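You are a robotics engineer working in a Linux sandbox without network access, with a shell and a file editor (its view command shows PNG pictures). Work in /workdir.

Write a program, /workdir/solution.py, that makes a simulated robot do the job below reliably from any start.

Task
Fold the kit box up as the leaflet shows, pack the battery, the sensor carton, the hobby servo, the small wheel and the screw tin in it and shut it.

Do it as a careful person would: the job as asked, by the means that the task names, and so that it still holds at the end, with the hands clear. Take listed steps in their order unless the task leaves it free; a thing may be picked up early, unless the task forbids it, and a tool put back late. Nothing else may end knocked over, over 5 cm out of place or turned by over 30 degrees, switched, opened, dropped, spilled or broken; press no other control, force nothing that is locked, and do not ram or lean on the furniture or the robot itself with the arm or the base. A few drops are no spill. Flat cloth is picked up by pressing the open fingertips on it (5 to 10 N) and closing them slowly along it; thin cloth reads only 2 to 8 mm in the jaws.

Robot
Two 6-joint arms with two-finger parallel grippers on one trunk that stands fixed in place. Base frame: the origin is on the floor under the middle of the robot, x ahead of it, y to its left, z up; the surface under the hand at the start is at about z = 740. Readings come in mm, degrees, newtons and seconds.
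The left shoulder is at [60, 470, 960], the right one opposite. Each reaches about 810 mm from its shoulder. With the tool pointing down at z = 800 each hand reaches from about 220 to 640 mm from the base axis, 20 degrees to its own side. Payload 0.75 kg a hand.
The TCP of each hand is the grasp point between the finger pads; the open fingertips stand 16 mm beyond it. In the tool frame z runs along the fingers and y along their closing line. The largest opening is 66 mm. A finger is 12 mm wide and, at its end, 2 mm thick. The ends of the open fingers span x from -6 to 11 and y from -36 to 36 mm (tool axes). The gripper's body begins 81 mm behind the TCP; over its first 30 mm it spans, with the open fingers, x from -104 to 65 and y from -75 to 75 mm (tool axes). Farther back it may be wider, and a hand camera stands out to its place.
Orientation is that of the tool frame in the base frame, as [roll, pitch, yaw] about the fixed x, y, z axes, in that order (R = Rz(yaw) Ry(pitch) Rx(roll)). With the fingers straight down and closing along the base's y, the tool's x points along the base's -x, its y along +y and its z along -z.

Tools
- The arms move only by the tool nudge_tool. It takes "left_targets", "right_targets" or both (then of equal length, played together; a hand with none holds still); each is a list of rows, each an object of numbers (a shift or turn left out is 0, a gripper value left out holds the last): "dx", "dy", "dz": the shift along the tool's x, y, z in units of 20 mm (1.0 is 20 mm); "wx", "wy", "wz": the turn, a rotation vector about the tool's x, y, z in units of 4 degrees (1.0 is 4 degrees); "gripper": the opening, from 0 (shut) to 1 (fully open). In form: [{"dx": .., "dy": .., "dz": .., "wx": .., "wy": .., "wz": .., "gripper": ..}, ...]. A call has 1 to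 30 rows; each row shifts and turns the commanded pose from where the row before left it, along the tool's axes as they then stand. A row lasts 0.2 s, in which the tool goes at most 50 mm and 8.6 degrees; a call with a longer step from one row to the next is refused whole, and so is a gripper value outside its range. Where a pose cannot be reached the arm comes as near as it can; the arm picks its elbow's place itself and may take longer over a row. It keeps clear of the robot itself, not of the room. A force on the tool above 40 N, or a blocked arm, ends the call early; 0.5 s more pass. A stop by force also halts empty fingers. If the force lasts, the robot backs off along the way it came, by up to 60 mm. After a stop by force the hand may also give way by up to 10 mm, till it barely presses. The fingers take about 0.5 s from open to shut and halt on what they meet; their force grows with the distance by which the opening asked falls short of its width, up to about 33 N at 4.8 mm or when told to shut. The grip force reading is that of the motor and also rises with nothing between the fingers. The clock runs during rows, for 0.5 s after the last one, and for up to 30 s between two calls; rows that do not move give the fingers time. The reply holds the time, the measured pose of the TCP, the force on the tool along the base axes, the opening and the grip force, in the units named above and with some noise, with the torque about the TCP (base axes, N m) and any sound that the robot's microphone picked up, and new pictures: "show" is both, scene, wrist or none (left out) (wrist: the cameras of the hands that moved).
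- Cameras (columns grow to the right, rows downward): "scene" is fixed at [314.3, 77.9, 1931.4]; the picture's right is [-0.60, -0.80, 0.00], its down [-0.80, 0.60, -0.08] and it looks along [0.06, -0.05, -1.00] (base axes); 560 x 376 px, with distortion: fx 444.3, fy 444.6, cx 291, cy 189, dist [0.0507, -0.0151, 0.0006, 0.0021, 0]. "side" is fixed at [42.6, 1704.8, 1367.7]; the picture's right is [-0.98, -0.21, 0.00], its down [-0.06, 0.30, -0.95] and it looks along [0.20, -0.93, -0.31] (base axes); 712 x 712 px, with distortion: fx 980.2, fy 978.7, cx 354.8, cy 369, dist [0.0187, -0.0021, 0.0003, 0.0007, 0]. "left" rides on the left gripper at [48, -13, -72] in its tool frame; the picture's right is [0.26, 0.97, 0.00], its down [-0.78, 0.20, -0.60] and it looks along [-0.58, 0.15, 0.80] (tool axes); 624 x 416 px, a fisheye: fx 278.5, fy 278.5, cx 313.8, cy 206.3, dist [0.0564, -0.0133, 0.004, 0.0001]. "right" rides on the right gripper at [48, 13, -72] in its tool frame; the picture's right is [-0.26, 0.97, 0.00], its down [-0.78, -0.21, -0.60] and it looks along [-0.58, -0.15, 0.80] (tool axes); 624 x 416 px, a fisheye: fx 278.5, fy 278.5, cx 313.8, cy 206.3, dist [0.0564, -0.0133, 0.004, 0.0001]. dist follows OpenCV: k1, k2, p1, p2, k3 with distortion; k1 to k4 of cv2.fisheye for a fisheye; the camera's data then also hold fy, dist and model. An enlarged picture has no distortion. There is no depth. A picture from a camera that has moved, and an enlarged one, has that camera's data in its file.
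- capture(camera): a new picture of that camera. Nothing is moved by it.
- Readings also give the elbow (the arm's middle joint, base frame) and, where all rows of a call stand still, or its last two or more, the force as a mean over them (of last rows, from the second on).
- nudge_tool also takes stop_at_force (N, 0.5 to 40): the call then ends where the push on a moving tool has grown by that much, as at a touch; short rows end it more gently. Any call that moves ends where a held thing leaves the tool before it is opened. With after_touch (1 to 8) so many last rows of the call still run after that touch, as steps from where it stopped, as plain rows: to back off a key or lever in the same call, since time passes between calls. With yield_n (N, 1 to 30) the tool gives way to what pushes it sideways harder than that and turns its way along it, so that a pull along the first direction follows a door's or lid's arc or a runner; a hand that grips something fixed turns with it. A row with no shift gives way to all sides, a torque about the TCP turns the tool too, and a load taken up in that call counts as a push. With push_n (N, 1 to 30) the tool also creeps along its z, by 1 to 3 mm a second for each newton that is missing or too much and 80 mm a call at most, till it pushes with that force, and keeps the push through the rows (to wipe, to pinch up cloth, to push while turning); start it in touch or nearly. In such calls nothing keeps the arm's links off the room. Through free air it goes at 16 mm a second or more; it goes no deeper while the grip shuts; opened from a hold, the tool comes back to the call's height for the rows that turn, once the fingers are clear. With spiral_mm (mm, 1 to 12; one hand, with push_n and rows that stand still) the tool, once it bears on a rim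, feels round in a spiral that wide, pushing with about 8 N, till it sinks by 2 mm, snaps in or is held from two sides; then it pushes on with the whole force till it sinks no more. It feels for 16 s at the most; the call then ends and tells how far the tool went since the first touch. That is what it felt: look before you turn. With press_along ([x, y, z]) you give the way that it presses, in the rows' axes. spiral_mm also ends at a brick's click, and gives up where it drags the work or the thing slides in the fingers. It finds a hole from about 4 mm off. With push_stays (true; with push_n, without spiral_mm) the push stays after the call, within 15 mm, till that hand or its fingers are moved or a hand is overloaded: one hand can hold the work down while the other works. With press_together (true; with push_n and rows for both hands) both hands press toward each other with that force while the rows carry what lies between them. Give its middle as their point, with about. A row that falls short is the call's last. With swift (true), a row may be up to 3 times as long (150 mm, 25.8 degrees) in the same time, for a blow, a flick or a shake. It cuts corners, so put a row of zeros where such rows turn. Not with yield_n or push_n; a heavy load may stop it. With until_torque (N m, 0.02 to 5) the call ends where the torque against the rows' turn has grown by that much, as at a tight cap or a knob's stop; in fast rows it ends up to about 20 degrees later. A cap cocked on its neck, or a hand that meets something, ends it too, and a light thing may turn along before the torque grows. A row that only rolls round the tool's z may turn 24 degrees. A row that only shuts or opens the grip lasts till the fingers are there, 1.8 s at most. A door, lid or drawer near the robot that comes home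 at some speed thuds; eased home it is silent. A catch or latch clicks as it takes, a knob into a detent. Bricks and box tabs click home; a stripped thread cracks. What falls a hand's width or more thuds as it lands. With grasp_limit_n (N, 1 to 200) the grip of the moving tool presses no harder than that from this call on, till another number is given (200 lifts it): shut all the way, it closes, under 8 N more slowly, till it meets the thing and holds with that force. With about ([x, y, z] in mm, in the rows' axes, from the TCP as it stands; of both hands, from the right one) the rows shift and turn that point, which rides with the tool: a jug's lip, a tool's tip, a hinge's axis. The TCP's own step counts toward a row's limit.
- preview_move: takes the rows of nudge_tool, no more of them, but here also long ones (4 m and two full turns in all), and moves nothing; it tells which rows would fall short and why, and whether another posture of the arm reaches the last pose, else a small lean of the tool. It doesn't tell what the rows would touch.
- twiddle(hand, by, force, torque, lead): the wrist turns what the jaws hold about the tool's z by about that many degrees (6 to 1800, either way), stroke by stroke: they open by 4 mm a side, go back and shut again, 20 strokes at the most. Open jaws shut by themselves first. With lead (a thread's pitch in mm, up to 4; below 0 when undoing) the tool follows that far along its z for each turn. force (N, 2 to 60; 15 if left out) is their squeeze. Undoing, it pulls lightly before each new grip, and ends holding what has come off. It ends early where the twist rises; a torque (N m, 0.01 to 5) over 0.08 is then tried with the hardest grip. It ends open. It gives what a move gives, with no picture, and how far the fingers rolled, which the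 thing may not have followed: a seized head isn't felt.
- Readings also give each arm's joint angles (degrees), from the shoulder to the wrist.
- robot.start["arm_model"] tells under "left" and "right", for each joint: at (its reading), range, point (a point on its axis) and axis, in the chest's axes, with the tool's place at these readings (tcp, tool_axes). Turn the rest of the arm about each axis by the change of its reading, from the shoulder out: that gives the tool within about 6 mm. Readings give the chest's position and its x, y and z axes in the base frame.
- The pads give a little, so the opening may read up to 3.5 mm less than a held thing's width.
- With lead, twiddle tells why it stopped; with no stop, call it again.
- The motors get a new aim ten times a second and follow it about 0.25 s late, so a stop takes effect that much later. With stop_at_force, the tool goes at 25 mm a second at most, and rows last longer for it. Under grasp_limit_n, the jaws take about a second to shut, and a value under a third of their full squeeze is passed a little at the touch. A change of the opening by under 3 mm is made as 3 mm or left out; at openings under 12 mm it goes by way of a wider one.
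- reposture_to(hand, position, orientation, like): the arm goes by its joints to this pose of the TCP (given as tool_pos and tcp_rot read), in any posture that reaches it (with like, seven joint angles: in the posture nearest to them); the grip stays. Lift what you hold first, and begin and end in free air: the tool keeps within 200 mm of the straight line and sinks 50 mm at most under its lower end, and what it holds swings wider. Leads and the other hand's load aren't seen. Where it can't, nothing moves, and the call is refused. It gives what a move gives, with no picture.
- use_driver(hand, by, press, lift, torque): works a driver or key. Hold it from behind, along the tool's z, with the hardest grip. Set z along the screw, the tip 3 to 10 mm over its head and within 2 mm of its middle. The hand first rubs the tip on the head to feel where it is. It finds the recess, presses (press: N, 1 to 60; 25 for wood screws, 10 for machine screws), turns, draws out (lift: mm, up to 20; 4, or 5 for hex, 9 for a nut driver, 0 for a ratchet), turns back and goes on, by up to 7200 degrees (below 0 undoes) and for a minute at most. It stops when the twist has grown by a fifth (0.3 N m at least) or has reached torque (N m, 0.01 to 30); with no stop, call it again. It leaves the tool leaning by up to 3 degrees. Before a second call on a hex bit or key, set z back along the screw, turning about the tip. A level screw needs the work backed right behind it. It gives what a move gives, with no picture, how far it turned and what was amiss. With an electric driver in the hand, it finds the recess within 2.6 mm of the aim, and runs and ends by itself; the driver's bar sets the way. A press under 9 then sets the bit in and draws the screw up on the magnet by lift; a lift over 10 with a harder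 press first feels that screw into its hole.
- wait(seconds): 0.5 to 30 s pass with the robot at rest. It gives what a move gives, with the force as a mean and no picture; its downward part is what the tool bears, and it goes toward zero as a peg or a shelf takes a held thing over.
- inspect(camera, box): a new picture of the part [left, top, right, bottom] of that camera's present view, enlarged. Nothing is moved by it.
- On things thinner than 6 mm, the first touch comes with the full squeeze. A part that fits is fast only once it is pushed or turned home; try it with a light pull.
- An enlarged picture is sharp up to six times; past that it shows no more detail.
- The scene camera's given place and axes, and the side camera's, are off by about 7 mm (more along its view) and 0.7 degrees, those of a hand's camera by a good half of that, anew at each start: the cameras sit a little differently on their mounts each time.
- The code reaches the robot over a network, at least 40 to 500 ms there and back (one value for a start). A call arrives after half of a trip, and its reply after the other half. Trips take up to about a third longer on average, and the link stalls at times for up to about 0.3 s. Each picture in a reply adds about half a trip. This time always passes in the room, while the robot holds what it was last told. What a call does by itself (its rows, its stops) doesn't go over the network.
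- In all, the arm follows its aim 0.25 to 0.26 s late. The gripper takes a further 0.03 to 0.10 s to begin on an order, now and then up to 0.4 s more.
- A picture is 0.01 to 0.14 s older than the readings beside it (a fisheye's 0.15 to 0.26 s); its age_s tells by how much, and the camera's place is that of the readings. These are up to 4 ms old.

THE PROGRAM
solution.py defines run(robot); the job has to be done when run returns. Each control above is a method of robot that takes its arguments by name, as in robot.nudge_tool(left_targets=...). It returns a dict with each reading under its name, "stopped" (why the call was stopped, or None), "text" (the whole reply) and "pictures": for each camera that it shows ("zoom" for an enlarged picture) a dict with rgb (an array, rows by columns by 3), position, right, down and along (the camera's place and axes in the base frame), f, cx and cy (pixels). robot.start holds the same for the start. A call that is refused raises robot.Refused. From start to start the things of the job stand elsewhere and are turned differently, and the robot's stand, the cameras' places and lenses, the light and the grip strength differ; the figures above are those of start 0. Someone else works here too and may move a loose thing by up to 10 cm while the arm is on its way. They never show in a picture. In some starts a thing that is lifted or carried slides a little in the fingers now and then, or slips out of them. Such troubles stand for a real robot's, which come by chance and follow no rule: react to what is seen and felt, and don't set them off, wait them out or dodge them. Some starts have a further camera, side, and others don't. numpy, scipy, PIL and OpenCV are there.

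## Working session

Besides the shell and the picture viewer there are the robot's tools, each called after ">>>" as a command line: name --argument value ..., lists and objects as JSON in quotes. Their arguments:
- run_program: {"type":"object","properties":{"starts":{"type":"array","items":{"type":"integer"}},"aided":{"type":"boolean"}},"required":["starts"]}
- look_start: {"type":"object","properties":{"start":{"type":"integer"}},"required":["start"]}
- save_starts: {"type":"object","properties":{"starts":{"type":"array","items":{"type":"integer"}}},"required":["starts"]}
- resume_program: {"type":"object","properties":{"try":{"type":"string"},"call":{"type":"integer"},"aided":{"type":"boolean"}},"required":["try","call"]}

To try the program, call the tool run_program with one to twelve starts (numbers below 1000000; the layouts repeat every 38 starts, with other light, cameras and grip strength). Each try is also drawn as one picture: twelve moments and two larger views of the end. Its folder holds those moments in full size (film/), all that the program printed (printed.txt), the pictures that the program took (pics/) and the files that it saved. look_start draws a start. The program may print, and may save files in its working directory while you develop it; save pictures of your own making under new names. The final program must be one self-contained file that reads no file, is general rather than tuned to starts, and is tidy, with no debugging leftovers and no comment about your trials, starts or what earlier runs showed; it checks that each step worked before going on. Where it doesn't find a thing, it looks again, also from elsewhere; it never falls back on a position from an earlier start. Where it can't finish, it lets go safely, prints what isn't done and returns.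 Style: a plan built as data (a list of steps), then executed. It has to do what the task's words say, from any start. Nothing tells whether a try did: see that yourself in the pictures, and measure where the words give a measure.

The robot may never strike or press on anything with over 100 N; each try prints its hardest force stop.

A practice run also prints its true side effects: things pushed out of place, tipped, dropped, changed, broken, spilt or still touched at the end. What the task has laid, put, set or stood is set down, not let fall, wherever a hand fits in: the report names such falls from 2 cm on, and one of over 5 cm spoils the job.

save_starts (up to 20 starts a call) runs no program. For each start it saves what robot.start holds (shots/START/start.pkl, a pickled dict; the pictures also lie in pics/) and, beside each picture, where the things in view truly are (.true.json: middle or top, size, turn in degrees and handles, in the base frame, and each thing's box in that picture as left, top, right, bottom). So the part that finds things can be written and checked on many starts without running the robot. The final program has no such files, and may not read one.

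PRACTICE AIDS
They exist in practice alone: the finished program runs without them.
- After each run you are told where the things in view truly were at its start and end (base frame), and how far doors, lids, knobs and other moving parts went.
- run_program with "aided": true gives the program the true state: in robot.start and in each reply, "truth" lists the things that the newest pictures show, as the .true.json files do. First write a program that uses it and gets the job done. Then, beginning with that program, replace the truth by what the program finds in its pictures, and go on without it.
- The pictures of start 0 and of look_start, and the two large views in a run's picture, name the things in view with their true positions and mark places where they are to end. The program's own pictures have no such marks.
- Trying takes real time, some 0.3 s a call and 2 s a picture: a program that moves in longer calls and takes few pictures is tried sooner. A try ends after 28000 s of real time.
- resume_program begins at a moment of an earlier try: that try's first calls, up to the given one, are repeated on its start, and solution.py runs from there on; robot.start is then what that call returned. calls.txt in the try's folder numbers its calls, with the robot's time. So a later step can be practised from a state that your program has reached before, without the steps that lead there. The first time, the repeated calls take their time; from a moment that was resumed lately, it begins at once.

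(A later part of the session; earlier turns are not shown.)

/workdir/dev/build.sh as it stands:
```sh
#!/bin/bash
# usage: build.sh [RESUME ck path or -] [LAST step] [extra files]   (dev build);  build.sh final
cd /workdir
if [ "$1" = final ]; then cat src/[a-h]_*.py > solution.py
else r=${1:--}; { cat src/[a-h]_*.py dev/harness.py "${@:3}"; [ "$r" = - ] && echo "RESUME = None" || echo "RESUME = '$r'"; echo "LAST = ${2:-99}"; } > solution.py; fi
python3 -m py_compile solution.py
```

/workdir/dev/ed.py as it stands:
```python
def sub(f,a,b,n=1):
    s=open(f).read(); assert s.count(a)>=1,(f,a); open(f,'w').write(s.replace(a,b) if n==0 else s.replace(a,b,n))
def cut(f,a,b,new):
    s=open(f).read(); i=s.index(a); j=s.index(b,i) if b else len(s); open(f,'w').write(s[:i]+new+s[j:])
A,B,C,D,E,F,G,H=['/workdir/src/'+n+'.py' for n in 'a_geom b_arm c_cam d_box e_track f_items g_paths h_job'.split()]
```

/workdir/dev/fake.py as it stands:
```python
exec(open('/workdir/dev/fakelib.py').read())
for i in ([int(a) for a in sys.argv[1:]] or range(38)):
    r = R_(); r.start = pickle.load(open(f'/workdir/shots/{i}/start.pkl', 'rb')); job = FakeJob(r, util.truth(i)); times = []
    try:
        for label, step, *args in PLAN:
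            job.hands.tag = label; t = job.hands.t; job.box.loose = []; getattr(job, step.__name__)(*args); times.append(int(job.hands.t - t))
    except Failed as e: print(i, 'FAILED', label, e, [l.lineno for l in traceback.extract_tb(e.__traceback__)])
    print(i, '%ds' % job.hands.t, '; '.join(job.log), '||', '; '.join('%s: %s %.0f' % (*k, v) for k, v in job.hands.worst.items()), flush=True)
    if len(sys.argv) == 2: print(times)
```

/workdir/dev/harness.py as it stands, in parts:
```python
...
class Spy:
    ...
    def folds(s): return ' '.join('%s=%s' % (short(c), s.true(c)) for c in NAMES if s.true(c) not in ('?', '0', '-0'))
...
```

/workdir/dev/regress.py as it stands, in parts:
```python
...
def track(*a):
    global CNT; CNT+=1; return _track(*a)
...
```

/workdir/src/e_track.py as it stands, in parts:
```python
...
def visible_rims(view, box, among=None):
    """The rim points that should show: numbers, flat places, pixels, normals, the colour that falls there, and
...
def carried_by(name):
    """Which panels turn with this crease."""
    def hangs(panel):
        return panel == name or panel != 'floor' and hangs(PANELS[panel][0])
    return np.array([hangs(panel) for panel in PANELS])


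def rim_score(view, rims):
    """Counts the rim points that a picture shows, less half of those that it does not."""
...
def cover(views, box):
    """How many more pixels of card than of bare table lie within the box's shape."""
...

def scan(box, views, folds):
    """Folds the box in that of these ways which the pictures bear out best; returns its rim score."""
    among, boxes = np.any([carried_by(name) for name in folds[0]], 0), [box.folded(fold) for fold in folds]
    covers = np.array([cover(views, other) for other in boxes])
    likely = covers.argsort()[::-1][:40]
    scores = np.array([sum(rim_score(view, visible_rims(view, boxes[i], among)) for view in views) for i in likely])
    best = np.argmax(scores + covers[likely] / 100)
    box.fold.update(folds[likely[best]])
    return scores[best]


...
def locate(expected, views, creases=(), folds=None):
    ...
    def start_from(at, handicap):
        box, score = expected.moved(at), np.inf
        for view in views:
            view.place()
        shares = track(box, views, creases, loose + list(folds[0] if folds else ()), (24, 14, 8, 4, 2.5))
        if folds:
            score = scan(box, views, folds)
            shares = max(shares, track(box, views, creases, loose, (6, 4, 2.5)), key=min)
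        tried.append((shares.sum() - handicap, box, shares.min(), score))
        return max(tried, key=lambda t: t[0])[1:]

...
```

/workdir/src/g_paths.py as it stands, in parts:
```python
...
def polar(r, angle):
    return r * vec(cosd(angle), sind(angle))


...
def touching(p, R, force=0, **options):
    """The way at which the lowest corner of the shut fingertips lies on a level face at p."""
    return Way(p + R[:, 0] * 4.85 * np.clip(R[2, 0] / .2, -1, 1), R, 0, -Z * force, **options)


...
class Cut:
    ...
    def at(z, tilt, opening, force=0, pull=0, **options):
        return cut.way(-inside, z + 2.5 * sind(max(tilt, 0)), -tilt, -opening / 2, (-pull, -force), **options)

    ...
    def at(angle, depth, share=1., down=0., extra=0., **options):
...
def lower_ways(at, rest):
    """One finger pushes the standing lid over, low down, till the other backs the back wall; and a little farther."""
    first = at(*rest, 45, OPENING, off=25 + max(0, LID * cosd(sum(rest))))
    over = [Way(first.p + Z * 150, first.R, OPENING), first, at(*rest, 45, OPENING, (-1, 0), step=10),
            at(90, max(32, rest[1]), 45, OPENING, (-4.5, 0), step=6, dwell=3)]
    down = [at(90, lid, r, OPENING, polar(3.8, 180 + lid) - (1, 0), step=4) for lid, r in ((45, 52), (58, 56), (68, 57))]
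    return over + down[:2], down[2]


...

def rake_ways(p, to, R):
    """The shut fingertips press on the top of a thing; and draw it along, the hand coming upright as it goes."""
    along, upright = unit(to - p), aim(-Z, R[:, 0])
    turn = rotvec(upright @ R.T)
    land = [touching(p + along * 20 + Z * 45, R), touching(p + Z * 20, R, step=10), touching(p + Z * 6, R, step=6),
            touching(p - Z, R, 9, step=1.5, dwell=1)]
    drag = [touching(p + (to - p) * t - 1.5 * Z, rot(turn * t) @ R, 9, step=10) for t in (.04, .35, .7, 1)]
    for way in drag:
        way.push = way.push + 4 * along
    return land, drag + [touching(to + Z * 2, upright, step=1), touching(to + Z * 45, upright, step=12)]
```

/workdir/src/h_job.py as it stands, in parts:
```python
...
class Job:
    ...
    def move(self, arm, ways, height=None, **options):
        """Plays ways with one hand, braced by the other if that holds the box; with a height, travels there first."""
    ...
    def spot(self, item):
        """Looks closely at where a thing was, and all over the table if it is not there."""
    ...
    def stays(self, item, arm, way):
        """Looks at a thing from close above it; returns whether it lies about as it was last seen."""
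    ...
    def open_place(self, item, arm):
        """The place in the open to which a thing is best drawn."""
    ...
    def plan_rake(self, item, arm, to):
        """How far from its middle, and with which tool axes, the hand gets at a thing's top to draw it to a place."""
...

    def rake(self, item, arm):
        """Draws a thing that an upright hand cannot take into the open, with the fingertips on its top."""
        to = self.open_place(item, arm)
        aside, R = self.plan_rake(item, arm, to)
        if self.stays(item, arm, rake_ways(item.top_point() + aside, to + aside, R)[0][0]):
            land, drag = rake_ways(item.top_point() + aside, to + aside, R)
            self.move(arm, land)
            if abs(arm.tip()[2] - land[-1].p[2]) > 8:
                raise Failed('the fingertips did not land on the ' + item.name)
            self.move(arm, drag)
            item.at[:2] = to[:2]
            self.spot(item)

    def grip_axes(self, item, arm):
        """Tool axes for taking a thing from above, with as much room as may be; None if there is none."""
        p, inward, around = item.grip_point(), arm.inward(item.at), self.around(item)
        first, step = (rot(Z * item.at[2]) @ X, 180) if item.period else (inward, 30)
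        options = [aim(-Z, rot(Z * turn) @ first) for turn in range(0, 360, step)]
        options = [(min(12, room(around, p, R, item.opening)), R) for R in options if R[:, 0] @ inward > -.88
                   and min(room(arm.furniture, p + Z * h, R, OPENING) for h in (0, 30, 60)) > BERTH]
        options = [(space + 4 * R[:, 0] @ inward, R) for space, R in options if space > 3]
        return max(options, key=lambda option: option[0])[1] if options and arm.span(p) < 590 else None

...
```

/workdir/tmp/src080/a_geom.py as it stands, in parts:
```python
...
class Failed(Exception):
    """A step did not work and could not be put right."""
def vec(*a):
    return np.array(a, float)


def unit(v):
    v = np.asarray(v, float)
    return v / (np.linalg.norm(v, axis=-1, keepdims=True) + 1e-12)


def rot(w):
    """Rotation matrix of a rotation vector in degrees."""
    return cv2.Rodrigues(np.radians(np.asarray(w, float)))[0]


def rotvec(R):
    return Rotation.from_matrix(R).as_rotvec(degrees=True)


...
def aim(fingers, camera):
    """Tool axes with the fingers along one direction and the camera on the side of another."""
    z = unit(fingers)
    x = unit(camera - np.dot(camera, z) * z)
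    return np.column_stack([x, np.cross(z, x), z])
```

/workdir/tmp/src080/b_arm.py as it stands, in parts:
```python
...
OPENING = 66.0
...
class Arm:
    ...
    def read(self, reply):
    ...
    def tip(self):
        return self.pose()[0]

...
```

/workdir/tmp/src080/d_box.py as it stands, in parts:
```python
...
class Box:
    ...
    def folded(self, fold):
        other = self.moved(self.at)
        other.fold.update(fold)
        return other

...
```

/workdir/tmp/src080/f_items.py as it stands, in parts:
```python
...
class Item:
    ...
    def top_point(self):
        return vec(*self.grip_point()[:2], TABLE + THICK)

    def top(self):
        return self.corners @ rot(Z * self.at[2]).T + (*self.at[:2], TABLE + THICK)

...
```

View /workdir/tmp/a.png

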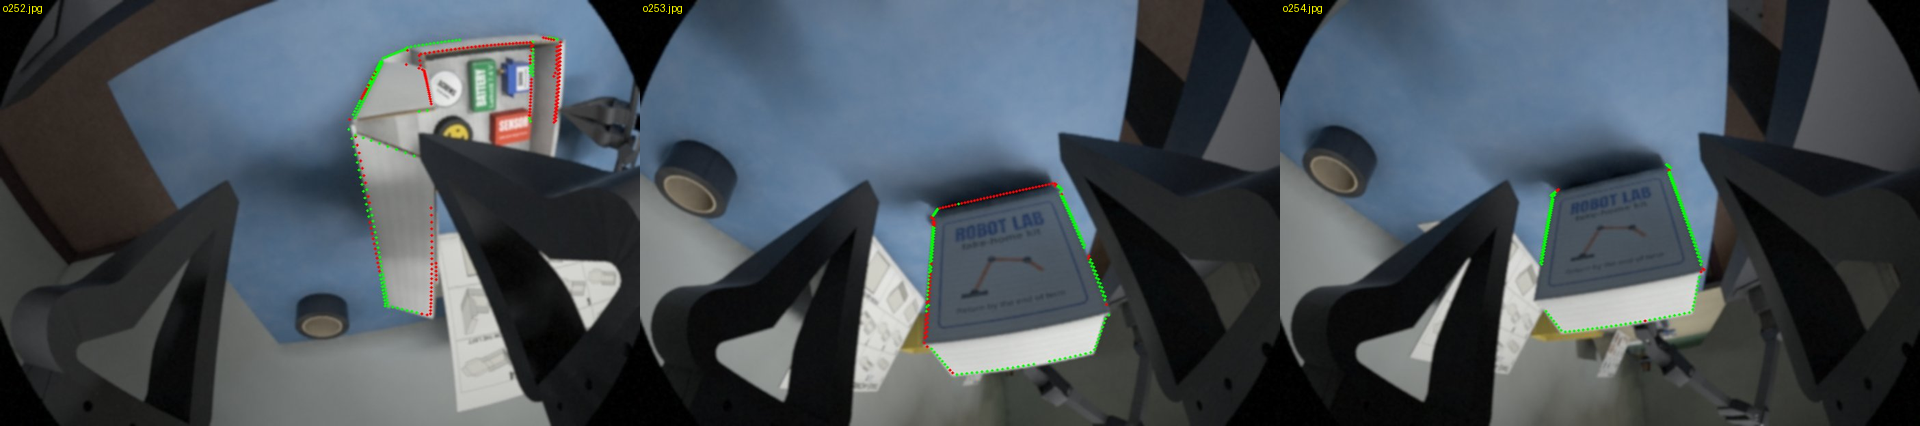

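```bash
cd /workdir; python3 - <<'EOF'
exec(open('/workdir/dev/ed.py').read())
sub(E,'''def scan(box, views, folds):
    """Folds the box in that of these ways which the pictures bear out best; returns its rim score."""
    among, boxes = np.any([carried_by(name) for name in folds[0]], 0), [box.folded(fold) for fold in folds]
    covers = np.array([cover(views, other) for other in boxes])
    likely = covers.argsort()[::-1][:40]
    scores = np.array([sum(rim_score(view, visible_rims(view, boxes[i], among)) for view in views) for i in likely])
''','''def fold_score(box, views, creases):
    """How well the pictures show the rims of the panels that turn with some creases."""
    among = np.any([carried_by(name) for name in creases], 0)
    return sum(rim_score(view, visible_rims(view, box, among)) for view in views)


def scan(box, views, folds):
    """Folds the box in that of these ways which the pictures bear out best; returns its rim score."""
    boxes = [box.folded(fold) for fold in folds]
    covers = np.array([cover(views, other) for other in boxes])
    likely = covers.argsort()[::-1][:40]
    scores = np.array([fold_score(boxes[i], views, folds[0]) for i in likely])
''')
sub(E,'''            shares = max(shares, track(box, views, creases, loose, (6, 4, 2.5)), key=min)
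''','''            shares = max(shares, track(box, views, creases, loose, (6, 4, 2.5)), key=min)
            score = max(score, fold_score(box, views, folds[0]) - 20)
''')
cut(G,'def rake_ways(',None,'''def rake_ways(p, to, R):
    """The shut fingertips press on the top of a thing; and draw it along, the hand coming upright as it goes."""
    along, upright = unit(to - p), aim(-Z, R[:, 0])
    turn = rotvec(upright @ R.T)
    land = [touching(p + along * 20 + Z * 45, R), touching(p + Z * 20, R, step=10), touching(p + Z * 6, R, step=6),
            touching(p, R, 9, step=1.5, dwell=1)]
    drag = [touching(p + (to - p) * t - Z / 2, rot(turn * t) @ R, 9, step=10) for t in (.04, .35, .7, 1)]
    for way in drag:
        way.push = way.push + 4 * along
    return land, drag + [touching(to + Z * 3, upright, step=1), touching(to + Z * 45, upright, step=12)]
''')
cut(H,'    def rake(self','    def grip_axes','''    def rake(self, item, arm):
        """Draws a thing that an upright hand cannot take into the open, with the fingertips on its top."""
        to = self.open_place(item, arm)
        aside, R = self.plan_rake(item, arm, to)
        if not self.stays(item, arm, rake_ways(item.top_point() + aside, to + aside, R)[0][0]):
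            return
        aside, R = self.plan_rake(item, arm, to)
        for z in (2, .5, -1, -2.5, -4):
            land, drag = rake_ways(item.top_point() + aside + Z * z, to + aside + Z * min(z, 0), R)
            self.move(arm, land if z == 2 else land[-1], 65 if z == 2 else None)
            if arm.force[2] > 13:
                break
        if abs(arm.tip()[2] - land[-1].p[2]) > 7:
            raise Failed('the fingertips did not land on the ' + item.name)
        self.move(arm, drag)
        item.at[:2] = to[:2]
        self.spot(item)

''')
EOF
for r in runs/080_* runs/076_*; do grep -B3 RAKE $r/out.txt | grep miss | sed -E 's/  +/ /g' | awk -v r=$(basename $r) '{print r, $0}' | cut -c1-140; done; export OMP_NUM_THREADS=1; python3 dev/regress.py 080_start30:252
```

```text
080_start11 214 miss [ 1.7 -0.5 2.2] l [-108 -460 22] F[ 4 1 18] w0 | r [ 6 301 150] F[-2 0 -1] w66
080_start11 246 miss [0.8 0.4 2.1] l [ 181 -464 22] F[ 1 0 32] w0 | r [ 0 299 150] F[1 0 0] w66
080_start11 259 miss [-0.1 1. 1.8] l [ 3 -262 150] F[-2 1 -1] w66 | r [166 322 22] F[ 0 1 19] w0
080_start19 192 miss [-3.3 -1.8 1.4] l [-237 -321 21] F[ 2 0 16] w0 | r [ 0 299 153] F[1 1 0] w66
080_start22 178 miss [ 2.6 -0.5 0. ] l [-237 -293 20] F[ 3 -1 16] w0 | r [ -3 298 154] F[ 0 0 -1] w66
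080_start22 191 miss [ 3.3 -0.1 -0.4] l [-193 -429 19] F[ 1 0 17] w0 | r [ -1 300 148] F[-1 -1 0] w66
080_start23 228 miss [ 2.2 -0.5 1.1] l [-125 -441 22] F[ 6 0 18] w0 | r [ -1 299 151] F[2 0 0] w66
080_start23 268 miss [1.5 0.5 1.2] l [ -1 -260 150] F[ 1 -1 1] w66 | r [135 460 20] F[ 3 0 23] w0
080_start24 195 miss [1.6 2. 0.2] l [-257 -311 19] F[10 -3 18] w0 | r [ 0 302 152] F[1 0 0] w66
080_start26 233 miss [ 2.3 -0.7 0.3] l [-250 -436 20] F[ 1 1 13] w0 | r [ -1 301 150] F[1 0 1] w66
080_start31 223 miss [ 1.4 -1.6 1.5] l [ 156 -366 20] F[ 5 -4 35] w0 | r [ 1 300 148] F[ 0 -1 1] w66
080_start33 201 miss [ 0.3 -0.9 2.1] l [-118 -376 22] F[ 6 -2 23] w0 | r [ 0 300 152] F[2 1 0] w66
080_start33 233 miss [1.3 2.9 0.6] l [ -1 -261 149] F[ 1 -1 0] w66 | r [-236 265 20] F[ 3 2 14] w0
076_start12 17 miss [ 2.1 -1.8 -0.9] l [ 192 -174 19] F[ 1 -1 18] w0 | r [-37 353 251] F[1 0 0] w66
076_start4 210 miss [-0.7 1.6 0.1] l [-232 -266 20] F[ 5 -2 15] w0 | r [ 1 298 151] F[1 1 1] w66
076_start45 235 miss [ 0.3 1.9 -0.9] l [-198 -352 20] F[ 2 0 13] w0 | r [ 1 297 150] F[2 0 0] w66
076_start49 202 miss [-0.4 -1.5 0.9] l [-108 -455 22] F[ 4 0 18] w0 | r [ 1 301 147] F[-2 -1 -1] w66
076_start51 215 miss [ 4.1 -0.1 -1.9] l [-211 -248 18] F[ 1 0 13] w0 | r [ 1 298 149] F[-2 -1 -1] w66
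076_start51 248 miss [ 1.5 0.3 -0.4] l [ 3 -261 149] F[-2 1 -1] w66 | r [149 450 20] F[0 0 0] w0
076_start6 231 miss [ 2.6 -1. -0.1] l [ 166 -449 20] F[0 0 6] w0 | r [ 5 306 150] F[-1 -2 -2] w66
076_start6 236 miss [ 1.2 -0.4 0. ] l [ 164 -449 20] F[ 2 -1 12] w0 | r [ 5 306 151] F[-1 -1 -1] w66
076_start6 241 miss [ 0.8 -1.1 -0.1] l [ 155 -451 20] F[ 1 -1 9] w0 | r [ 5 306 152] F[-1 0 0] w66
076_start6 246 miss [ 2.2 -1.2 -0.3] l [ 149 -451 20] F[ 3 -1 17] w0 | r [ 5 306 152] F[0 0 0] w66
080_start30 [252, 253, 254] 0.60/9 s338 back=48(nan) lid=26(nan) [-6.6 -5.5 -0. ] 10.8s
```

```bash
cd /workdir; python3 - <<'EOF'
exec(open('/workdir/dev/ed.py').read())
cut(H,'    def rake(self','    def grip_axes','''    def rake(self, item, arm):
        """Draws a thing that an upright hand cannot take into the open, with the fingertips on its top."""
        to = self.open_place(item, arm)
        aside, R = self.plan_rake(item, arm, to)
        if not self.stays(item, arm, rake_ways(item.top_point() + aside, to + aside, R)[0][0]):
            return
        aside, R = self.plan_rake(item, arm, to)
        p = item.top_point() + aside + 2 * Z
        self.move(arm, rake_ways(p, to + aside, R)[0], 65)
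        for _ in range(4):
            if arm.force[2] < 13:
                p = p - 1.5 * Z
                self.move(arm, touching(p, R, 9, dwell=1))
        if abs(arm.tip()[2] - arm.goal[0][2]) > 7:
            raise Failed('the fingertips did not land on the ' + item.name)
        self.move(arm, rake_ways(p, vec(*to[:2], min(to[2], p[2])) + aside, R)[1])
        item.at[:2] = to[:2]
        self.spot(item)

''')
sub(G,'''at(90, lid, r, OPENING, polar(3.8, 180 + lid) - (1, 0), step=4) for lid, r in ((45, 52), (58, 56), (68, 57))]''','''at(90, lid, r, OPENING, polar(3.8, 180 + lid) - (1, 0), step=4) for lid, r in ((45, 52), (58, 56), (67, 57))]''')
EOF
cat dev/fakeall.sh; bash dev/fakeall.sh 2>&1 | sed -E 's/; fold (up the far side|down the inner wall|up the far wing): gap 1[0-4]//g; s/fold up the far side: gap 1[0-4]//' | cut -c1-200
```

```text
cd /workdir; (python3 dev/fake.py $(seq 0 2 37) > tmp/f0.txt & python3 dev/fake.py $(seq 1 2 37) > tmp/f1.txt; wait); grep -h FAILED tmp/f[01].txt | cut -c1-200; cat tmp/f[01].txt | grep -v FAILED | sed 's/.*|| //' | tr ';' '\n' | sed 's/^ //' | sort | uniq -c; echo moves $(cat tmp/f[01].txt | grep -o -- '->' | wc -l)
     37 fold down the inner wall: gap 10
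      1 fold down the inner wall: gap 11
     38 
     38 fold up the far wing: gap 14
moves 68
```

```bash
cd /workdir; dev/build.sh
```

```text
(no output)
```

>>> run_program --starts '[34,35,37,82,84,92,112,93,76,77,79,81]' --aided true

```text
start 34: the program ran to its end; ended at 896 s after 266 calls; force stops 0; side effects: none; picture: runs/083_start34/film.png
truly, at the start (base frame, mm): kit box middle [427.0, 87.0, 741.0], turned 174.0 degrees; battery middle [496.0, 342.0, 749.0], turned -53.0 degrees; kit box inside top [427.0, 85.0, 743.0], turned 174.0 degrees; sensor carton middle [500.0, 442.0, 750.0], turned 97.0 degrees; hobby servo middle [330.0, 379.0, 750.0], turned 30.0 degrees; small wheel middle [472.0, -437.0, 750.0], turned 101.0 degrees; screw tin middle [645.0, -208.0, 750.0], turned 30.0 degrees; kit box right front ear middle [323.0, 221.0, 741.0], turned to -0.0 degrees (shut 90.0, open 0.0); kit box right back ear middle [297.0, -23.0, 741.0], turned to 0.0 degrees (shut 90.0, open 0.0); kit box back wall middle [414.0, -36.0, 741.0], turned to -0.0 degrees (shut 90.0, open 0.0); kit box front wall middle [441.0, 209.0, 741.0], turned to -0.0 degrees (shut 90.0, open 0.0); kit box wall top middle [444.0, 239.0, 741.0], turned to -0.0 degrees (shut 90.0, open 0.0); kit box right lid wing middle [294.0, -145.0, 741.0], turned to 0.0 degrees (shut 90.0, open 0.0); kit box inner wall middle [447.0, 268.0, 741.0], turned to -0.0 degrees (shut 90.0, open 0.0); kit box lid middle [401.0, -153.0, 741.0], turned to 0.0 degrees (shut 90.0, open 0.0); kit box right side middle [310.0, 99.0, 741.0], turned to 0.0 degrees (shut 90.0, open 0.0)
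truly, at the end (base frame, mm): kit box middle [419.0, -50.0, 741.0], turned 180.0 degrees; battery middle [389.0, -57.0, 752.0], turned 0.0 degrees; kit box inside top [419.0, -51.0, 743.0], turned 180.0 degrees; sensor carton middle [454.0, -8.0, 753.0], turned 90.0 degrees; hobby servo middle [380.0, 9.0, 753.0], turned 3.0 degrees; small wheel middle [452.0, -102.0, 753.0], turned -115.0 degrees; screw tin middle [383.0, -112.0, 753.0], turned 101.0 degrees; kit box wall top middle [419.0, 44.0, 795.0], turned to 83.9 degrees (shut 90.0, open 0.0); kit box front wall middle [419.0, 47.0, 768.0], turned to 89.5 degrees (shut 90.0, open 0.0); kit box inner wall middle [419.0, 40.0, 769.0], turned to 95.3 degrees (shut 90.0, open 0.0); kit box lid flap middle [419.0, 36.0, 766.0], turned to 85.8 degrees (shut 90.0, open 0.0); kit box right front ear middle [357.0, 44.0, 768.0], turned to 89.6 degrees (shut 90.0, open 0.0); kit box left front ear middle [481.0, 44.0, 767.0], turned to 89.6 degrees (shut 90.0, open 0.0); kit box lid middle [419.0, -56.0, 791.0], turned to 94.0 degrees (shut 90.0, open 0.0); kit box right side middle [327.0, -49.0, 768.0], turned to 89.6 degrees (shut 90.0, open 0.0); kit box right lid wing middle [333.0, -53.0, 770.0], turned to 92.9 degrees (shut 90.0, open 0.0)
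truly, parts that move: kit box right front ear turns from 90 (shut) to 0 (open) degrees: -0 at the start, -73.8 to 152.4 on the way, 89.6 at the end; kit box right back ear turns from 90 (shut) to 0 (open) degrees: 0 at the start, -73.8 to 157.2 on the way, 89.9 at the end; kit box back wall turns from 90 (shut) to 0 (open) degrees: -0 at the start, -0.5 to 90.5 on the way, 88 at the end; kit box front wall turns from 90 (shut) to 0 (open) degrees: -0 at the start, -0.2 to 90.5 on the way, 89.5 at the end; kit box wall top turns from 90 (shut) to 0 (open) degrees: -0 at the start, -0.1 to 96.3 on the way, 83.9 at the end; kit box right lid wing turns from 90 (shut) to 0 (open) degrees: 0 at the start, 0 to 160 on the way, 92.9 at the end; kit box inner wall turns from 90 (shut) to 0 (open) degrees: -0 at the start, -0 to 100 on the way, 95.3 at the end; kit box lid turns from 90 (shut) to 0 (open) degrees: 0 at the start, -2.8 to 94 on the way, 94 at the end
Trouble trying to pack the sensor carton: the sensor carton is no longer where it was

start 35: the program ran to its end; ended at 1035 s after 287 calls; force stops 0; side effects: none; picture: runs/083_start35/film.png
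truly, at the start (base frame, mm): kit box middle [489.0, 211.0, 741.0], turned 160.0 degrees; battery middle [596.0, 436.0, 749.0], turned -86.0 degrees; kit box inside top [489.0, 209.0, 743.0], turned 160.0 degrees; sensor carton middle [555.0, 569.0, 750.0], turned -85.0 degrees; hobby servo middle [428.0, 490.0, 750.0], turned 177.0 degrees; small wheel middle [410.0, -302.0, 750.0], turned 156.0 degrees; screw tin middle [297.0, -195.0, 750.0], turned 145.0 degrees; kit box lid middle [406.0, -16.0, 741.0], turned to 0.0 degrees (shut 90.0, open 0.0); kit box right lid wing middle [304.0, 18.0, 741.0], turned to 0.0 degrees (shut 90.0, open 0.0); kit box lid flap middle [367.0, -122.0, 741.0], turned to 0.0 degrees (shut 90.0, open 0.0); kit box back wall middle [447.0, 95.0, 741.0], turned to -0.0 degrees (shut 90.0, open 0.0); kit box left lid wing middle [506.0, -56.0, 741.0], turned to 0.0 degrees (shut 90.0, open 0.0); kit box right back ear middle [336.0, 137.0, 741.0], turned to 0.0 degrees (shut 90.0, open 0.0); kit box right front ear middle [421.0, 367.0, 741.0], turned to -0.0 degrees (shut 90.0, open 0.0); kit box right side middle [378.0, 252.0, 741.0], turned to 0.0 degrees (shut 90.0, open 0.0); kit box left back ear middle [558.0, 55.0, 741.0], turned to 0.0 degrees (shut 90.0, open 0.0)
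truly, at the end (base frame, mm): kit box middle [415.0, 35.0, 741.0], turned 179.0 degrees; battery middle [383.0, 30.0, 752.0], turned 179.0 degrees; kit box inside top [415.0, 33.0, 743.0], turned 179.0 degrees; sensor carton middle [451.0, 74.0, 753.0], turned 89.0 degrees; hobby servo middle [377.0, 85.0, 753.0], turned 178.0 degrees; small wheel middle [447.0, -18.0, 753.0], turned 170.0 degrees; screw tin middle [378.0, -25.0, 753.0], turned -175.0 degrees; kit box wall top middle [417.0, 128.0, 795.0], turned to 81.4 degrees (shut 90.0, open 0.0); kit box front wall middle [417.0, 131.0, 768.0], turned to 89.5 degrees (shut 90.0, open 0.0); kit box inner wall middle [417.0, 124.0, 769.0], turned to 97.8 degrees (shut 90.0, open 0.0); kit box lid flap middle [417.0, 120.0, 766.0], turned to 85.6 degrees (shut 90.0, open 0.0); kit box right front ear middle [355.0, 129.0, 767.0], turned to 89.6 degrees (shut 90.0, open 0.0); kit box left front ear middle [478.0, 127.0, 767.0], turned to 89.6 degrees (shut 90.0, open 0.0); kit box lid middle [415.0, 28.0, 791.0], turned to 94.3 degrees (shut 90.0, open 0.0); kit box left lid wing middle [498.0, 29.0, 771.0], turned to 101.1 degrees (shut 90.0, open 0.0); kit box right lid wing middle [330.0, 32.0, 770.0], turned to 96.7 degrees (shut 90.0, open 0.0)
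truly, parts that move: kit box lid turns from 90 (shut) to 0 (open) degrees: 0 at the start, -0.2 to 94.3 on the way, 94.3 at the end; kit box right lid wing turns from 90 (shut) to 0 (open) degrees: 0 at the start, 0 to 163.9 on the way, 96.7 at the end; kit box lid flap turns from 90 (shut) to 0 (open) degrees: 0 at the start, 0 to 126.6 on the way, 85.6 at the end; kit box back wall turns from 90 (shut) to 0 (open) degrees: -0 at the start, -0.2 to 90.5 on the way, 87.8 at the end; kit box left lid wing turns from 90 (shut) to 0 (open) degrees: 0 at the start, 0 to 169.8 on the way, 101.1 at the end; kit box right back ear turns from 90 (shut) to 0 (open) degrees: 0 at the start, -71.1 to 157 on the way, 89.9 at the end; kit box right front ear turns from 90 (shut) to 0 (open) degrees: -0 at the start, -71.2 to 153.4 on the way, 89.6 at the end; kit box right side turns from 90 (shut) to 0 (open) degrees: 0 at the start, 0 to 158.7 on the way, 91.1 at the end

start 37: the program ran to its end; ended at 1180 s after 314 calls; force stops 0; side effects: none; picture: runs/083_start37/film.png
truly, at the start (base frame, mm): kit box middle [394.0, -15.0, 741.0], turned 145.0 degrees; battery middle [263.0, 417.0, 749.0], turned 176.0 degrees; kit box inside top [393.0, -16.0, 743.0], turned 145.0 degrees; sensor carton middle [386.0, 287.0, 750.0], turned -95.0 degrees; hobby servo middle [245.0, 219.0, 750.0], turned 108.0 degrees; small wheel middle [344.0, -450.0, 750.0], turned 125.0 degrees; screw tin middle [489.0, -290.0, 750.0], turned 71.0 degrees; kit box back wall middle [324.0, -116.0, 741.0], turned to -0.0 degrees (shut 90.0, open 0.0); kit box left back ear middle [422.0, -182.0, 741.0], turned to 0.0 degrees (shut 90.0, open 0.0); kit box lid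 middle [257.0, -213.0, 741.0], turned to 0.0 degrees (shut 90.0, open 0.0); kit box right back ear middle [227.0, -49.0, 741.0], turned to 0.0 degrees (shut 90.0, open 0.0); kit box right front ear middle [366.0, 153.0, 741.0], turned to -0.0 degrees (shut 90.0, open 0.0); kit box right side middle [297.0, 52.0, 741.0], turned to 0.0 degrees (shut 90.0, open 0.0); kit box left lid wing middle [344.0, -277.0, 741.0], turned to 0.0 degrees (shut 90.0, open 0.0); kit box left side middle [492.0, -82.0, 741.0], turned to 0.0 degrees (shut 90.0, open 0.0); kit box right lid wing middle [166.0, -155.0, 741.0], turned to 0.0 degrees (shut 90.0, open 0.0)
truly, at the end (base frame, mm): kit box middle [412.0, 27.0, 741.0], turned -179.0 degrees; battery middle [380.0, 23.0, 752.0], turned -179.0 degrees; kit box inside top [412.0, 26.0, 743.0], turned -179.0 degrees; sensor carton middle [444.0, 73.0, 753.0], turned -89.0 degrees; hobby servo middle [371.0, 77.0, 753.0], turned 0.0 degrees; small wheel middle [449.0, -24.0, 753.0], turned -152.0 degrees; screw tin middle [378.0, -31.0, 753.0], turned 154.0 degrees; kit box wall top middle [411.0, 121.0, 795.0], turned to 81.7 degrees (shut 90.0, open 0.0); kit box front wall middle [411.0, 124.0, 768.0], turned to 89.5 degrees (shut 90.0, open 0.0); kit box inner wall middle [411.0, 117.0, 769.0], turned to 97.5 degrees (shut 90.0, open 0.0); kit box lid flap middle [411.0, 113.0, 767.0], turned to 86.1 degrees (shut 90.0, open 0.0); kit box right front ear middle [349.0, 120.0, 768.0], turned to 89.6 degrees (shut 90.0, open 0.0); kit box left front ear middle [473.0, 122.0, 768.0], turned to 89.6 degrees (shut 90.0, open 0.0); kit box lid middle [412.0, 20.0, 792.0], turned to 93.8 degrees (shut 90.0, open 0.0); kit box right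 lid wing middle [329.0, 22.0, 771.0], turned to 99.9 degrees (shut 90.0, open 0.0); kit box right side middle [321.0, 26.0, 768.0], turned to 90.5 degrees (shut 90.0, open 0.0)
truly, parts that move: kit box back wall turns from 90 (shut) to 0 (open) degrees: -0 at the start, -0.2 to 90.5 on the way, 87.8 at the end; kit box left back ear turns from 90 (shut) to 0 (open) degrees: 0 at the start, -76.9 to 153.6 on the way, 89.5 at the end; kit box lid turns from 90 (shut) to 0 (open) degrees: 0 at the start, -2.8 to 93.8 on the way, 93.8 at the end; kit box right back ear turns from 90 (shut) to 0 (open) degrees: 0 at the start, -71.3 to 151.8 on the way, 89.5 at the end; kit box right front ear turns from 90 (shut) to 0 (open) degrees: -0 at the start, -71.4 to 149.1 on the way, 89.6 at the end; kit box right side turns from 90 (shut) to 0 (open) degrees: 0 at the start, 0 to 158.8 on the way, 90.5 at the end; kit box left lid wing turns from 90 (shut) to 0 (open) degrees: 0 at the start, 0 to 170.1 on the way, 101.1 at the end; kit box left side turns from 90 (shut) to 0 (open) degrees: 0 at the start, 0 to 160.5 on the way, 89.4 at the end
Trouble trying to pack the battery: the battery is not properly in the fingers
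Trouble trying to pack the screw tin: stopped in row 8 (right hand): the held thing left the tool; the commanded pose is now the measured one

start 82: the program ran to its end; ended at 1156 s after 316 calls; force stops 0; side effects: none; picture: runs/083_start82/film.png
truly, at the start (base frame, mm): kit box middle [407.0, 154.0, 741.0], turned -166.0 degrees; battery middle [252.0, 477.0, 749.0], turned -61.0 degrees; kit box inside top [407.0, 152.0, 743.0], turned -166.0 degrees; sensor carton middle [481.0, 454.0, 750.0], turned 81.0 degrees; hobby servo middle [307.0, 605.0, 750.0], turned -71.0 degrees; small wheel middle [272.0, -225.0, 750.0], turned -156.0 degrees; screw tin middle [451.0, -281.0, 750.0], turned 73.0 degrees; kit box inner wall middle [363.0, 331.0, 741.0], turned to -0.0 degrees (shut 90.0, open 0.0); kit box wall top middle [370.0, 302.0, 741.0], turned to -0.0 degrees (shut 90.0, open 0.0); kit box front wall middle [377.0, 273.0, 741.0], turned to -0.0 degrees (shut 90.0, open 0.0); kit box left front ear middle [492.0, 301.0, 741.0], turned to -0.0 degrees (shut 90.0, open 0.0); kit box right front ear middle [263.0, 244.0, 741.0], turned to -0.0 degrees (shut 90.0, open 0.0); kit box left side middle [522.0, 182.0, 741.0], turned to 0.0 degrees (shut 90.0, open 0.0); parts bin middle [700.0, 570.0, 802.0], turned -94.0 degrees; kit box right side middle [292.0, 125.0, 741.0], turned to 0.0 degrees (shut 90.0, open 0.0); leaflet middle [685.0, 163.0, 873.0], turned -77.0 degrees
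truly, at the end (base frame, mm): kit box middle [402.0, 32.0, 741.0], turned 178.0 degrees; battery middle [373.0, 26.0, 752.0], turned -2.0 degrees; kit box inside top [402.0, 31.0, 743.0], turned 178.0 degrees; sensor carton middle [441.0, 71.0, 753.0], turned -92.0 degrees; hobby servo middle [367.0, 81.0, 753.0], turned 178.0 degrees; small wheel middle [432.0, -17.0, 753.0], turned -115.0 degrees; screw tin middle [363.0, -26.0, 753.0], turned 146.0 degrees; kit box wall top middle [406.0, 126.0, 795.0], turned to 82.1 degrees (shut 90.0, open 0.0); kit box front wall middle [407.0, 129.0, 768.0], turned to 89.5 degrees (shut 90.0, open 0.0); kit box inner wall middle [406.0, 122.0, 769.0], turned to 97.0 degrees (shut 90.0, open 0.0); kit box lid flap middle [406.0, 118.0, 769.0], turned to 86.6 degrees (shut 90.0, open 0.0); kit box right front ear middle [345.0, 128.0, 767.0], turned to 89.6 degrees (shut 90.0, open 0.0); kit box left front ear middle [468.0, 123.0, 768.0], turned to 89.6 degrees (shut 90.0, open 0.0); kit box lid middle [402.0, 25.0, 793.0], turned to 93.2 degrees (shut 90.0, open 0.0); kit box right lid wing middle [317.0, 32.0, 772.0], turned to 95.6 degrees (shut 90.0, open 0.0); kit box right side middle [311.0, 36.0, 768.0], turned to 91.1 degrees (shut 90.0, open 0.0)
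truly, parts that move: kit box inner wall turns from 90 (shut) to 0 (open) degrees: -0 at the start, -0 to 99.8 on the way, 97 at the end; kit box wall top turns from 90 (shut) to 0 (open) degrees: -0 at the start, -0.2 to 95.6 on the way, 82.1 at the end; kit box front wall turns from 90 (shut) to 0 (open) degrees: -0 at the start, -0.1 to 90.5 on the way, 89.5 at the end; kit box left front ear turns from 90 (shut) to 0 (open) degrees: -0 at the start, -72.4 to 148.2 on the way, 89.6 at the end; kit box right front ear turns from 90 (shut) to 0 (open) degrees: -0 at the start, -74.9 to 150.9 on the way, 89.6 at the end; kit box left side turns from 90 (shut) to 0 (open) degrees: 0 at the start, 0 to 159.2 on the way, 90.2 at the end; kit box right side turns from 90 (shut) to 0 (open) degrees: 0 at the start, 0 to 159.9 on the way, 91.1 at the end; kit box right back ear turns from 90 (shut) to 0 (open) degrees: 0 at the start, -74.9 to 157.2 on the way, 89.7 at the end
Trouble trying to pack the hobby servo: stopped in row 20 (left hand): the held thing left the tool; the commanded pose is now the measured one

start 84: the program ran to its end; ended at 968 s after 267 calls; force stops 0; side effects: none; picture: runs/083_start84/film.png
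truly, at the start (base frame, mm): kit box middle [391.0, 44.0, 741.0], turned 177.0 degrees; battery middle [597.0, 263.0, 749.0], turned 139.0 degrees; kit box inside top [391.0, 43.0, 743.0], turned 177.0 degrees; sensor carton middle [495.0, 368.0, 750.0], turned -112.0 degrees; hobby servo middle [348.0, 368.0, 750.0], turned 155.0 degrees; small wheel middle [443.0, -421.0, 750.0], turned -113.0 degrees; screw tin middle [580.0, -333.0, 750.0], turned -153.0 degrees; kit box back wall middle [384.0, -79.0, 741.0], turned to -0.0 degrees (shut 90.0, open 0.0); kit box right back ear middle [267.0, -72.0, 741.0], turned to 0.0 degrees (shut 90.0, open 0.0); kit box lid middle [378.0, -197.0, 741.0], turned to 0.0 degrees (shut 90.0, open 0.0); kit box right lid wing middle [270.0, -195.0, 741.0], turned to 0.0 degrees (shut 90.0, open 0.0); kit box right front ear middle [279.0, 173.0, 741.0], turned to -0.0 degrees (shut 90.0, open 0.0); kit box front wall middle [397.0, 167.0, 741.0], turned to -0.0 degrees (shut 90.0, open 0.0); kit box wall top middle [399.0, 197.0, 741.0], turned to -0.0 degrees (shut 90.0, open 0.0); kit box inner wall middle [400.0, 227.0, 741.0], turned to -0.0 degrees (shut 90.0, open 0.0); kit box right side middle [273.0, 50.0, 741.0], turned to 0.0 degrees (shut 90.0, open 0.0)
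truly, at the end (base frame, mm): kit box middle [410.0, 32.0, 741.0], turned 179.0 degrees; battery middle [381.0, 28.0, 752.0], turned 179.0 degrees; kit box inside top [410.0, 31.0, 743.0], turned 179.0 degrees; sensor carton middle [446.0, 74.0, 753.0], turned 89.0 degrees; hobby servo middle [373.0, 80.0, 753.0], turned -1.0 degrees; small wheel middle [441.0, -19.0, 753.0], turned -31.0 degrees; screw tin middle [371.0, -28.0, 753.0], turned -79.0 degrees; kit box wall top middle [411.0, 126.0, 795.0], turned to 84.0 degrees (shut 90.0, open 0.0); kit box front wall middle [411.0, 129.0, 768.0], turned to 89.5 degrees (shut 90.0, open 0.0); kit box inner wall middle [411.0, 122.0, 769.0], turned to 95.2 degrees (shut 90.0, open 0.0); kit box lid flap middle [411.0, 118.0, 771.0], turned to 87.0 degrees (shut 90.0, open 0.0); kit box right front ear middle [349.0, 127.0, 768.0], turned to 89.6 degrees (shut 90.0, open 0.0); kit box left front ear middle [473.0, 125.0, 767.0], turned to 89.6 degrees (shut 90.0, open 0.0); kit box lid middle [410.0, 25.0, 794.0], turned to 92.8 degrees (shut 90.0, open 0.0); kit box left lid wing middle [493.0, 28.0, 773.0], turned to 101.0 degrees (shut 90.0, open 0.0); kit box right lid wing middle [325.0, 30.0, 773.0], turned to 95.6 degrees (shut 90.0, open 0.0)
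truly, parts that move: kit box back wall turns from 90 (shut) to 0 (open) degrees: -0 at the start, -0.8 to 90.5 on the way, 87.7 at the end; kit box right back ear turns from 90 (shut) to 0 (open) degrees: 0 at the start, -69.2 to 156.9 on the way, 89.5 at the end; kit box lid turns from 90 (shut) to 0 (open) degrees: 0 at the start, -0.2 to 92.8 on the way, 92.8 at the end; kit box right lid wing turns from 90 (shut) to 0 (open) degrees: 0 at the start, 0 to 163.5 on the way, 95.6 at the end; kit box right front ear turns from 90 (shut) to 0 (open) degrees: -0 at the start, -69.2 to 151.4 on the way, 89.6 at the end; kit box front wall turns from 90 (shut) to 0 (open) degrees: -0 at the start, -0.2 to 90.5 on the way, 89.5 at the end; kit box wall top turns from 90 (shut) to 0 (open) degrees: -0 at the start, -0.1 to 95.8 on the way, 84 at the end; kit box inner wall turns from 90 (shut) to 0 (open) degrees: -0 at the start, -0 to 100.1 on the way, 95.2 at the end

start 92: the program ran to its end; ended at 1133 s after 319 calls; force stops 1, the hardest at 40 N; side effects: none; picture: runs/083_start92/film.png
truly, at the start (base frame, mm): kit box middle [474.0, -54.0, 741.0], turned 4.0 degrees; battery middle [459.0, 367.0, 749.0], turned 6.0 degrees; kit box inside top [474.0, -53.0, 743.0], turned 4.0 degrees; sensor carton middle [593.0, 355.0, 750.0], turned -173.0 degrees; hobby servo middle [351.0, 405.0, 750.0], turned -38.0 degrees; small wheel middle [423.0, -364.0, 750.0], turned -20.0 degrees; screw tin middle [615.0, -302.0, 750.0], turned -137.0 degrees; kit box left side middle [356.0, -63.0, 741.0], turned to 0.0 degrees (shut 90.0, open 0.0); kit box left front ear middle [366.0, -186.0, 741.0], turned to -0.0 degrees (shut 90.0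, open 0.0); kit box left back ear middle [347.0, 59.0, 741.0], turned to 0.0 degrees (shut 90.0, open 0.0); kit box front wall middle [484.0, -177.0, 741.0], turned to -0.0 degrees (shut 90.0, open 0.0); kit box lid flap middle [447.0, 299.0, 741.0], turned to 0.0 degrees (shut 90.0, open 0.0); kit box left lid wing middle [348.0, 181.0, 741.0], turned to 0.0 degrees (shut 90.0, open 0.0); kit box lid middle [456.0, 186.0, 741.0], turned to 0.0 degrees (shut 90.0, open 0.0); kit box wall top middle [486.0, -207.0, 741.0], turned to -0.0 degrees (shut 90.0, open 0.0); kit box inner wall middle [488.0, -237.0, 741.0], turned to -0.0 degrees (shut 90.0, open 0.0)
truly, at the end (base frame, mm): kit box middle [406.0, -5.0, 741.0], turned -2.0 degrees; battery middle [379.0, 2.0, 752.0], turned -2.0 degrees; kit box inside top [406.0, -3.0, 743.0], turned -2.0 degrees; sensor carton middle [445.0, 48.0, 753.0], turned 87.0 degrees; hobby servo middle [372.0, 56.0, 753.0], turned 177.0 degrees; small wheel middle [436.0, -46.0, 753.0], turned 50.0 degrees; screw tin middle [366.0, -52.0, 753.0], turned -67.0 degrees; kit box wall top middle [403.0, -98.0, 794.0], turned to 93.0 degrees (shut 90.0, open 0.0); kit box front wall middle [402.0, -102.0, 768.0], turned to 89.5 degrees (shut 90.0, open 0.0); kit box inner wall middle [403.0, -95.0, 768.0], turned to 86.2 degrees (shut 90.0, open 0.0); kit box lid flap middle [403.0, -90.0, 766.0], turned to 85.6 degrees (shut 90.0, open 0.0); kit box left front ear middle [341.0, -96.0, 767.0], turned to 89.6 degrees (shut 90.0, open 0.0); kit box right front ear middle [464.0, -101.0, 768.0], turned to 89.6 degrees (shut 90.0, open 0.0); kit box lid middle [407.0, 2.0, 791.0], turned to 94.2 degrees (shut 90.0, open 0.0); kit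 box left side middle [316.0, -1.0, 768.0], turned to 91.1 degrees (shut 90.0, open 0.0); kit box left lid wing middle [322.0, 3.0, 770.0], turned to 96.5 degrees (shut 90.0, open 0.0)
truly, parts that move: kit box left side turns from 90 (shut) to 0 (open) degrees: 0 at the start, 0 to 158.8 on the way, 91.1 at the end; kit box left front ear turns from 90 (shut) to 0 (open) degrees: -0 at the start, -71.5 to 150.5 on the way, 89.6 at the end; kit box left back ear turns from 90 (shut) to 0 (open) degrees: 0 at the start, -71.5 to 160.4 on the way, 89.5 at the end; kit box front wall turns from 90 (shut) to 0 (open) degrees: -0 at the start, -0.2 to 90.6 on the way, 89.5 at the end; kit box lid flap turns from 90 (shut) to 0 (open) degrees: 0 at the start, 0 to 116.5 on the way, 85.6 at the end; kit box left lid wing turns from 90 (shut) to 0 (open) degrees: 0 at the start, 0 to 163.9 on the way, 96.5 at the end; kit box lid turns from 90 (shut) to 0 (open) degrees: 0 at the start, -2.5 to 94.2 on the way, 94.2 at the end; kit box wall top turns from 90 (shut) to 0 (open) degrees: -0 at the start, -0.1 to 96.6 on the way, 93 at the end
Trouble trying to fold up the near wing: stopped in row 17 (left hand): the force on the tool passed its limit at 40 N (the readings are from after the stop); the commanded pose is now the measured one
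Trouble trying to shut the lid: the flap does not go behind the front wall

start 112: the program ran to its end; ended at 897 s after 265 calls; force stops 0; side effects: none; picture: runs/083_start112/film.png
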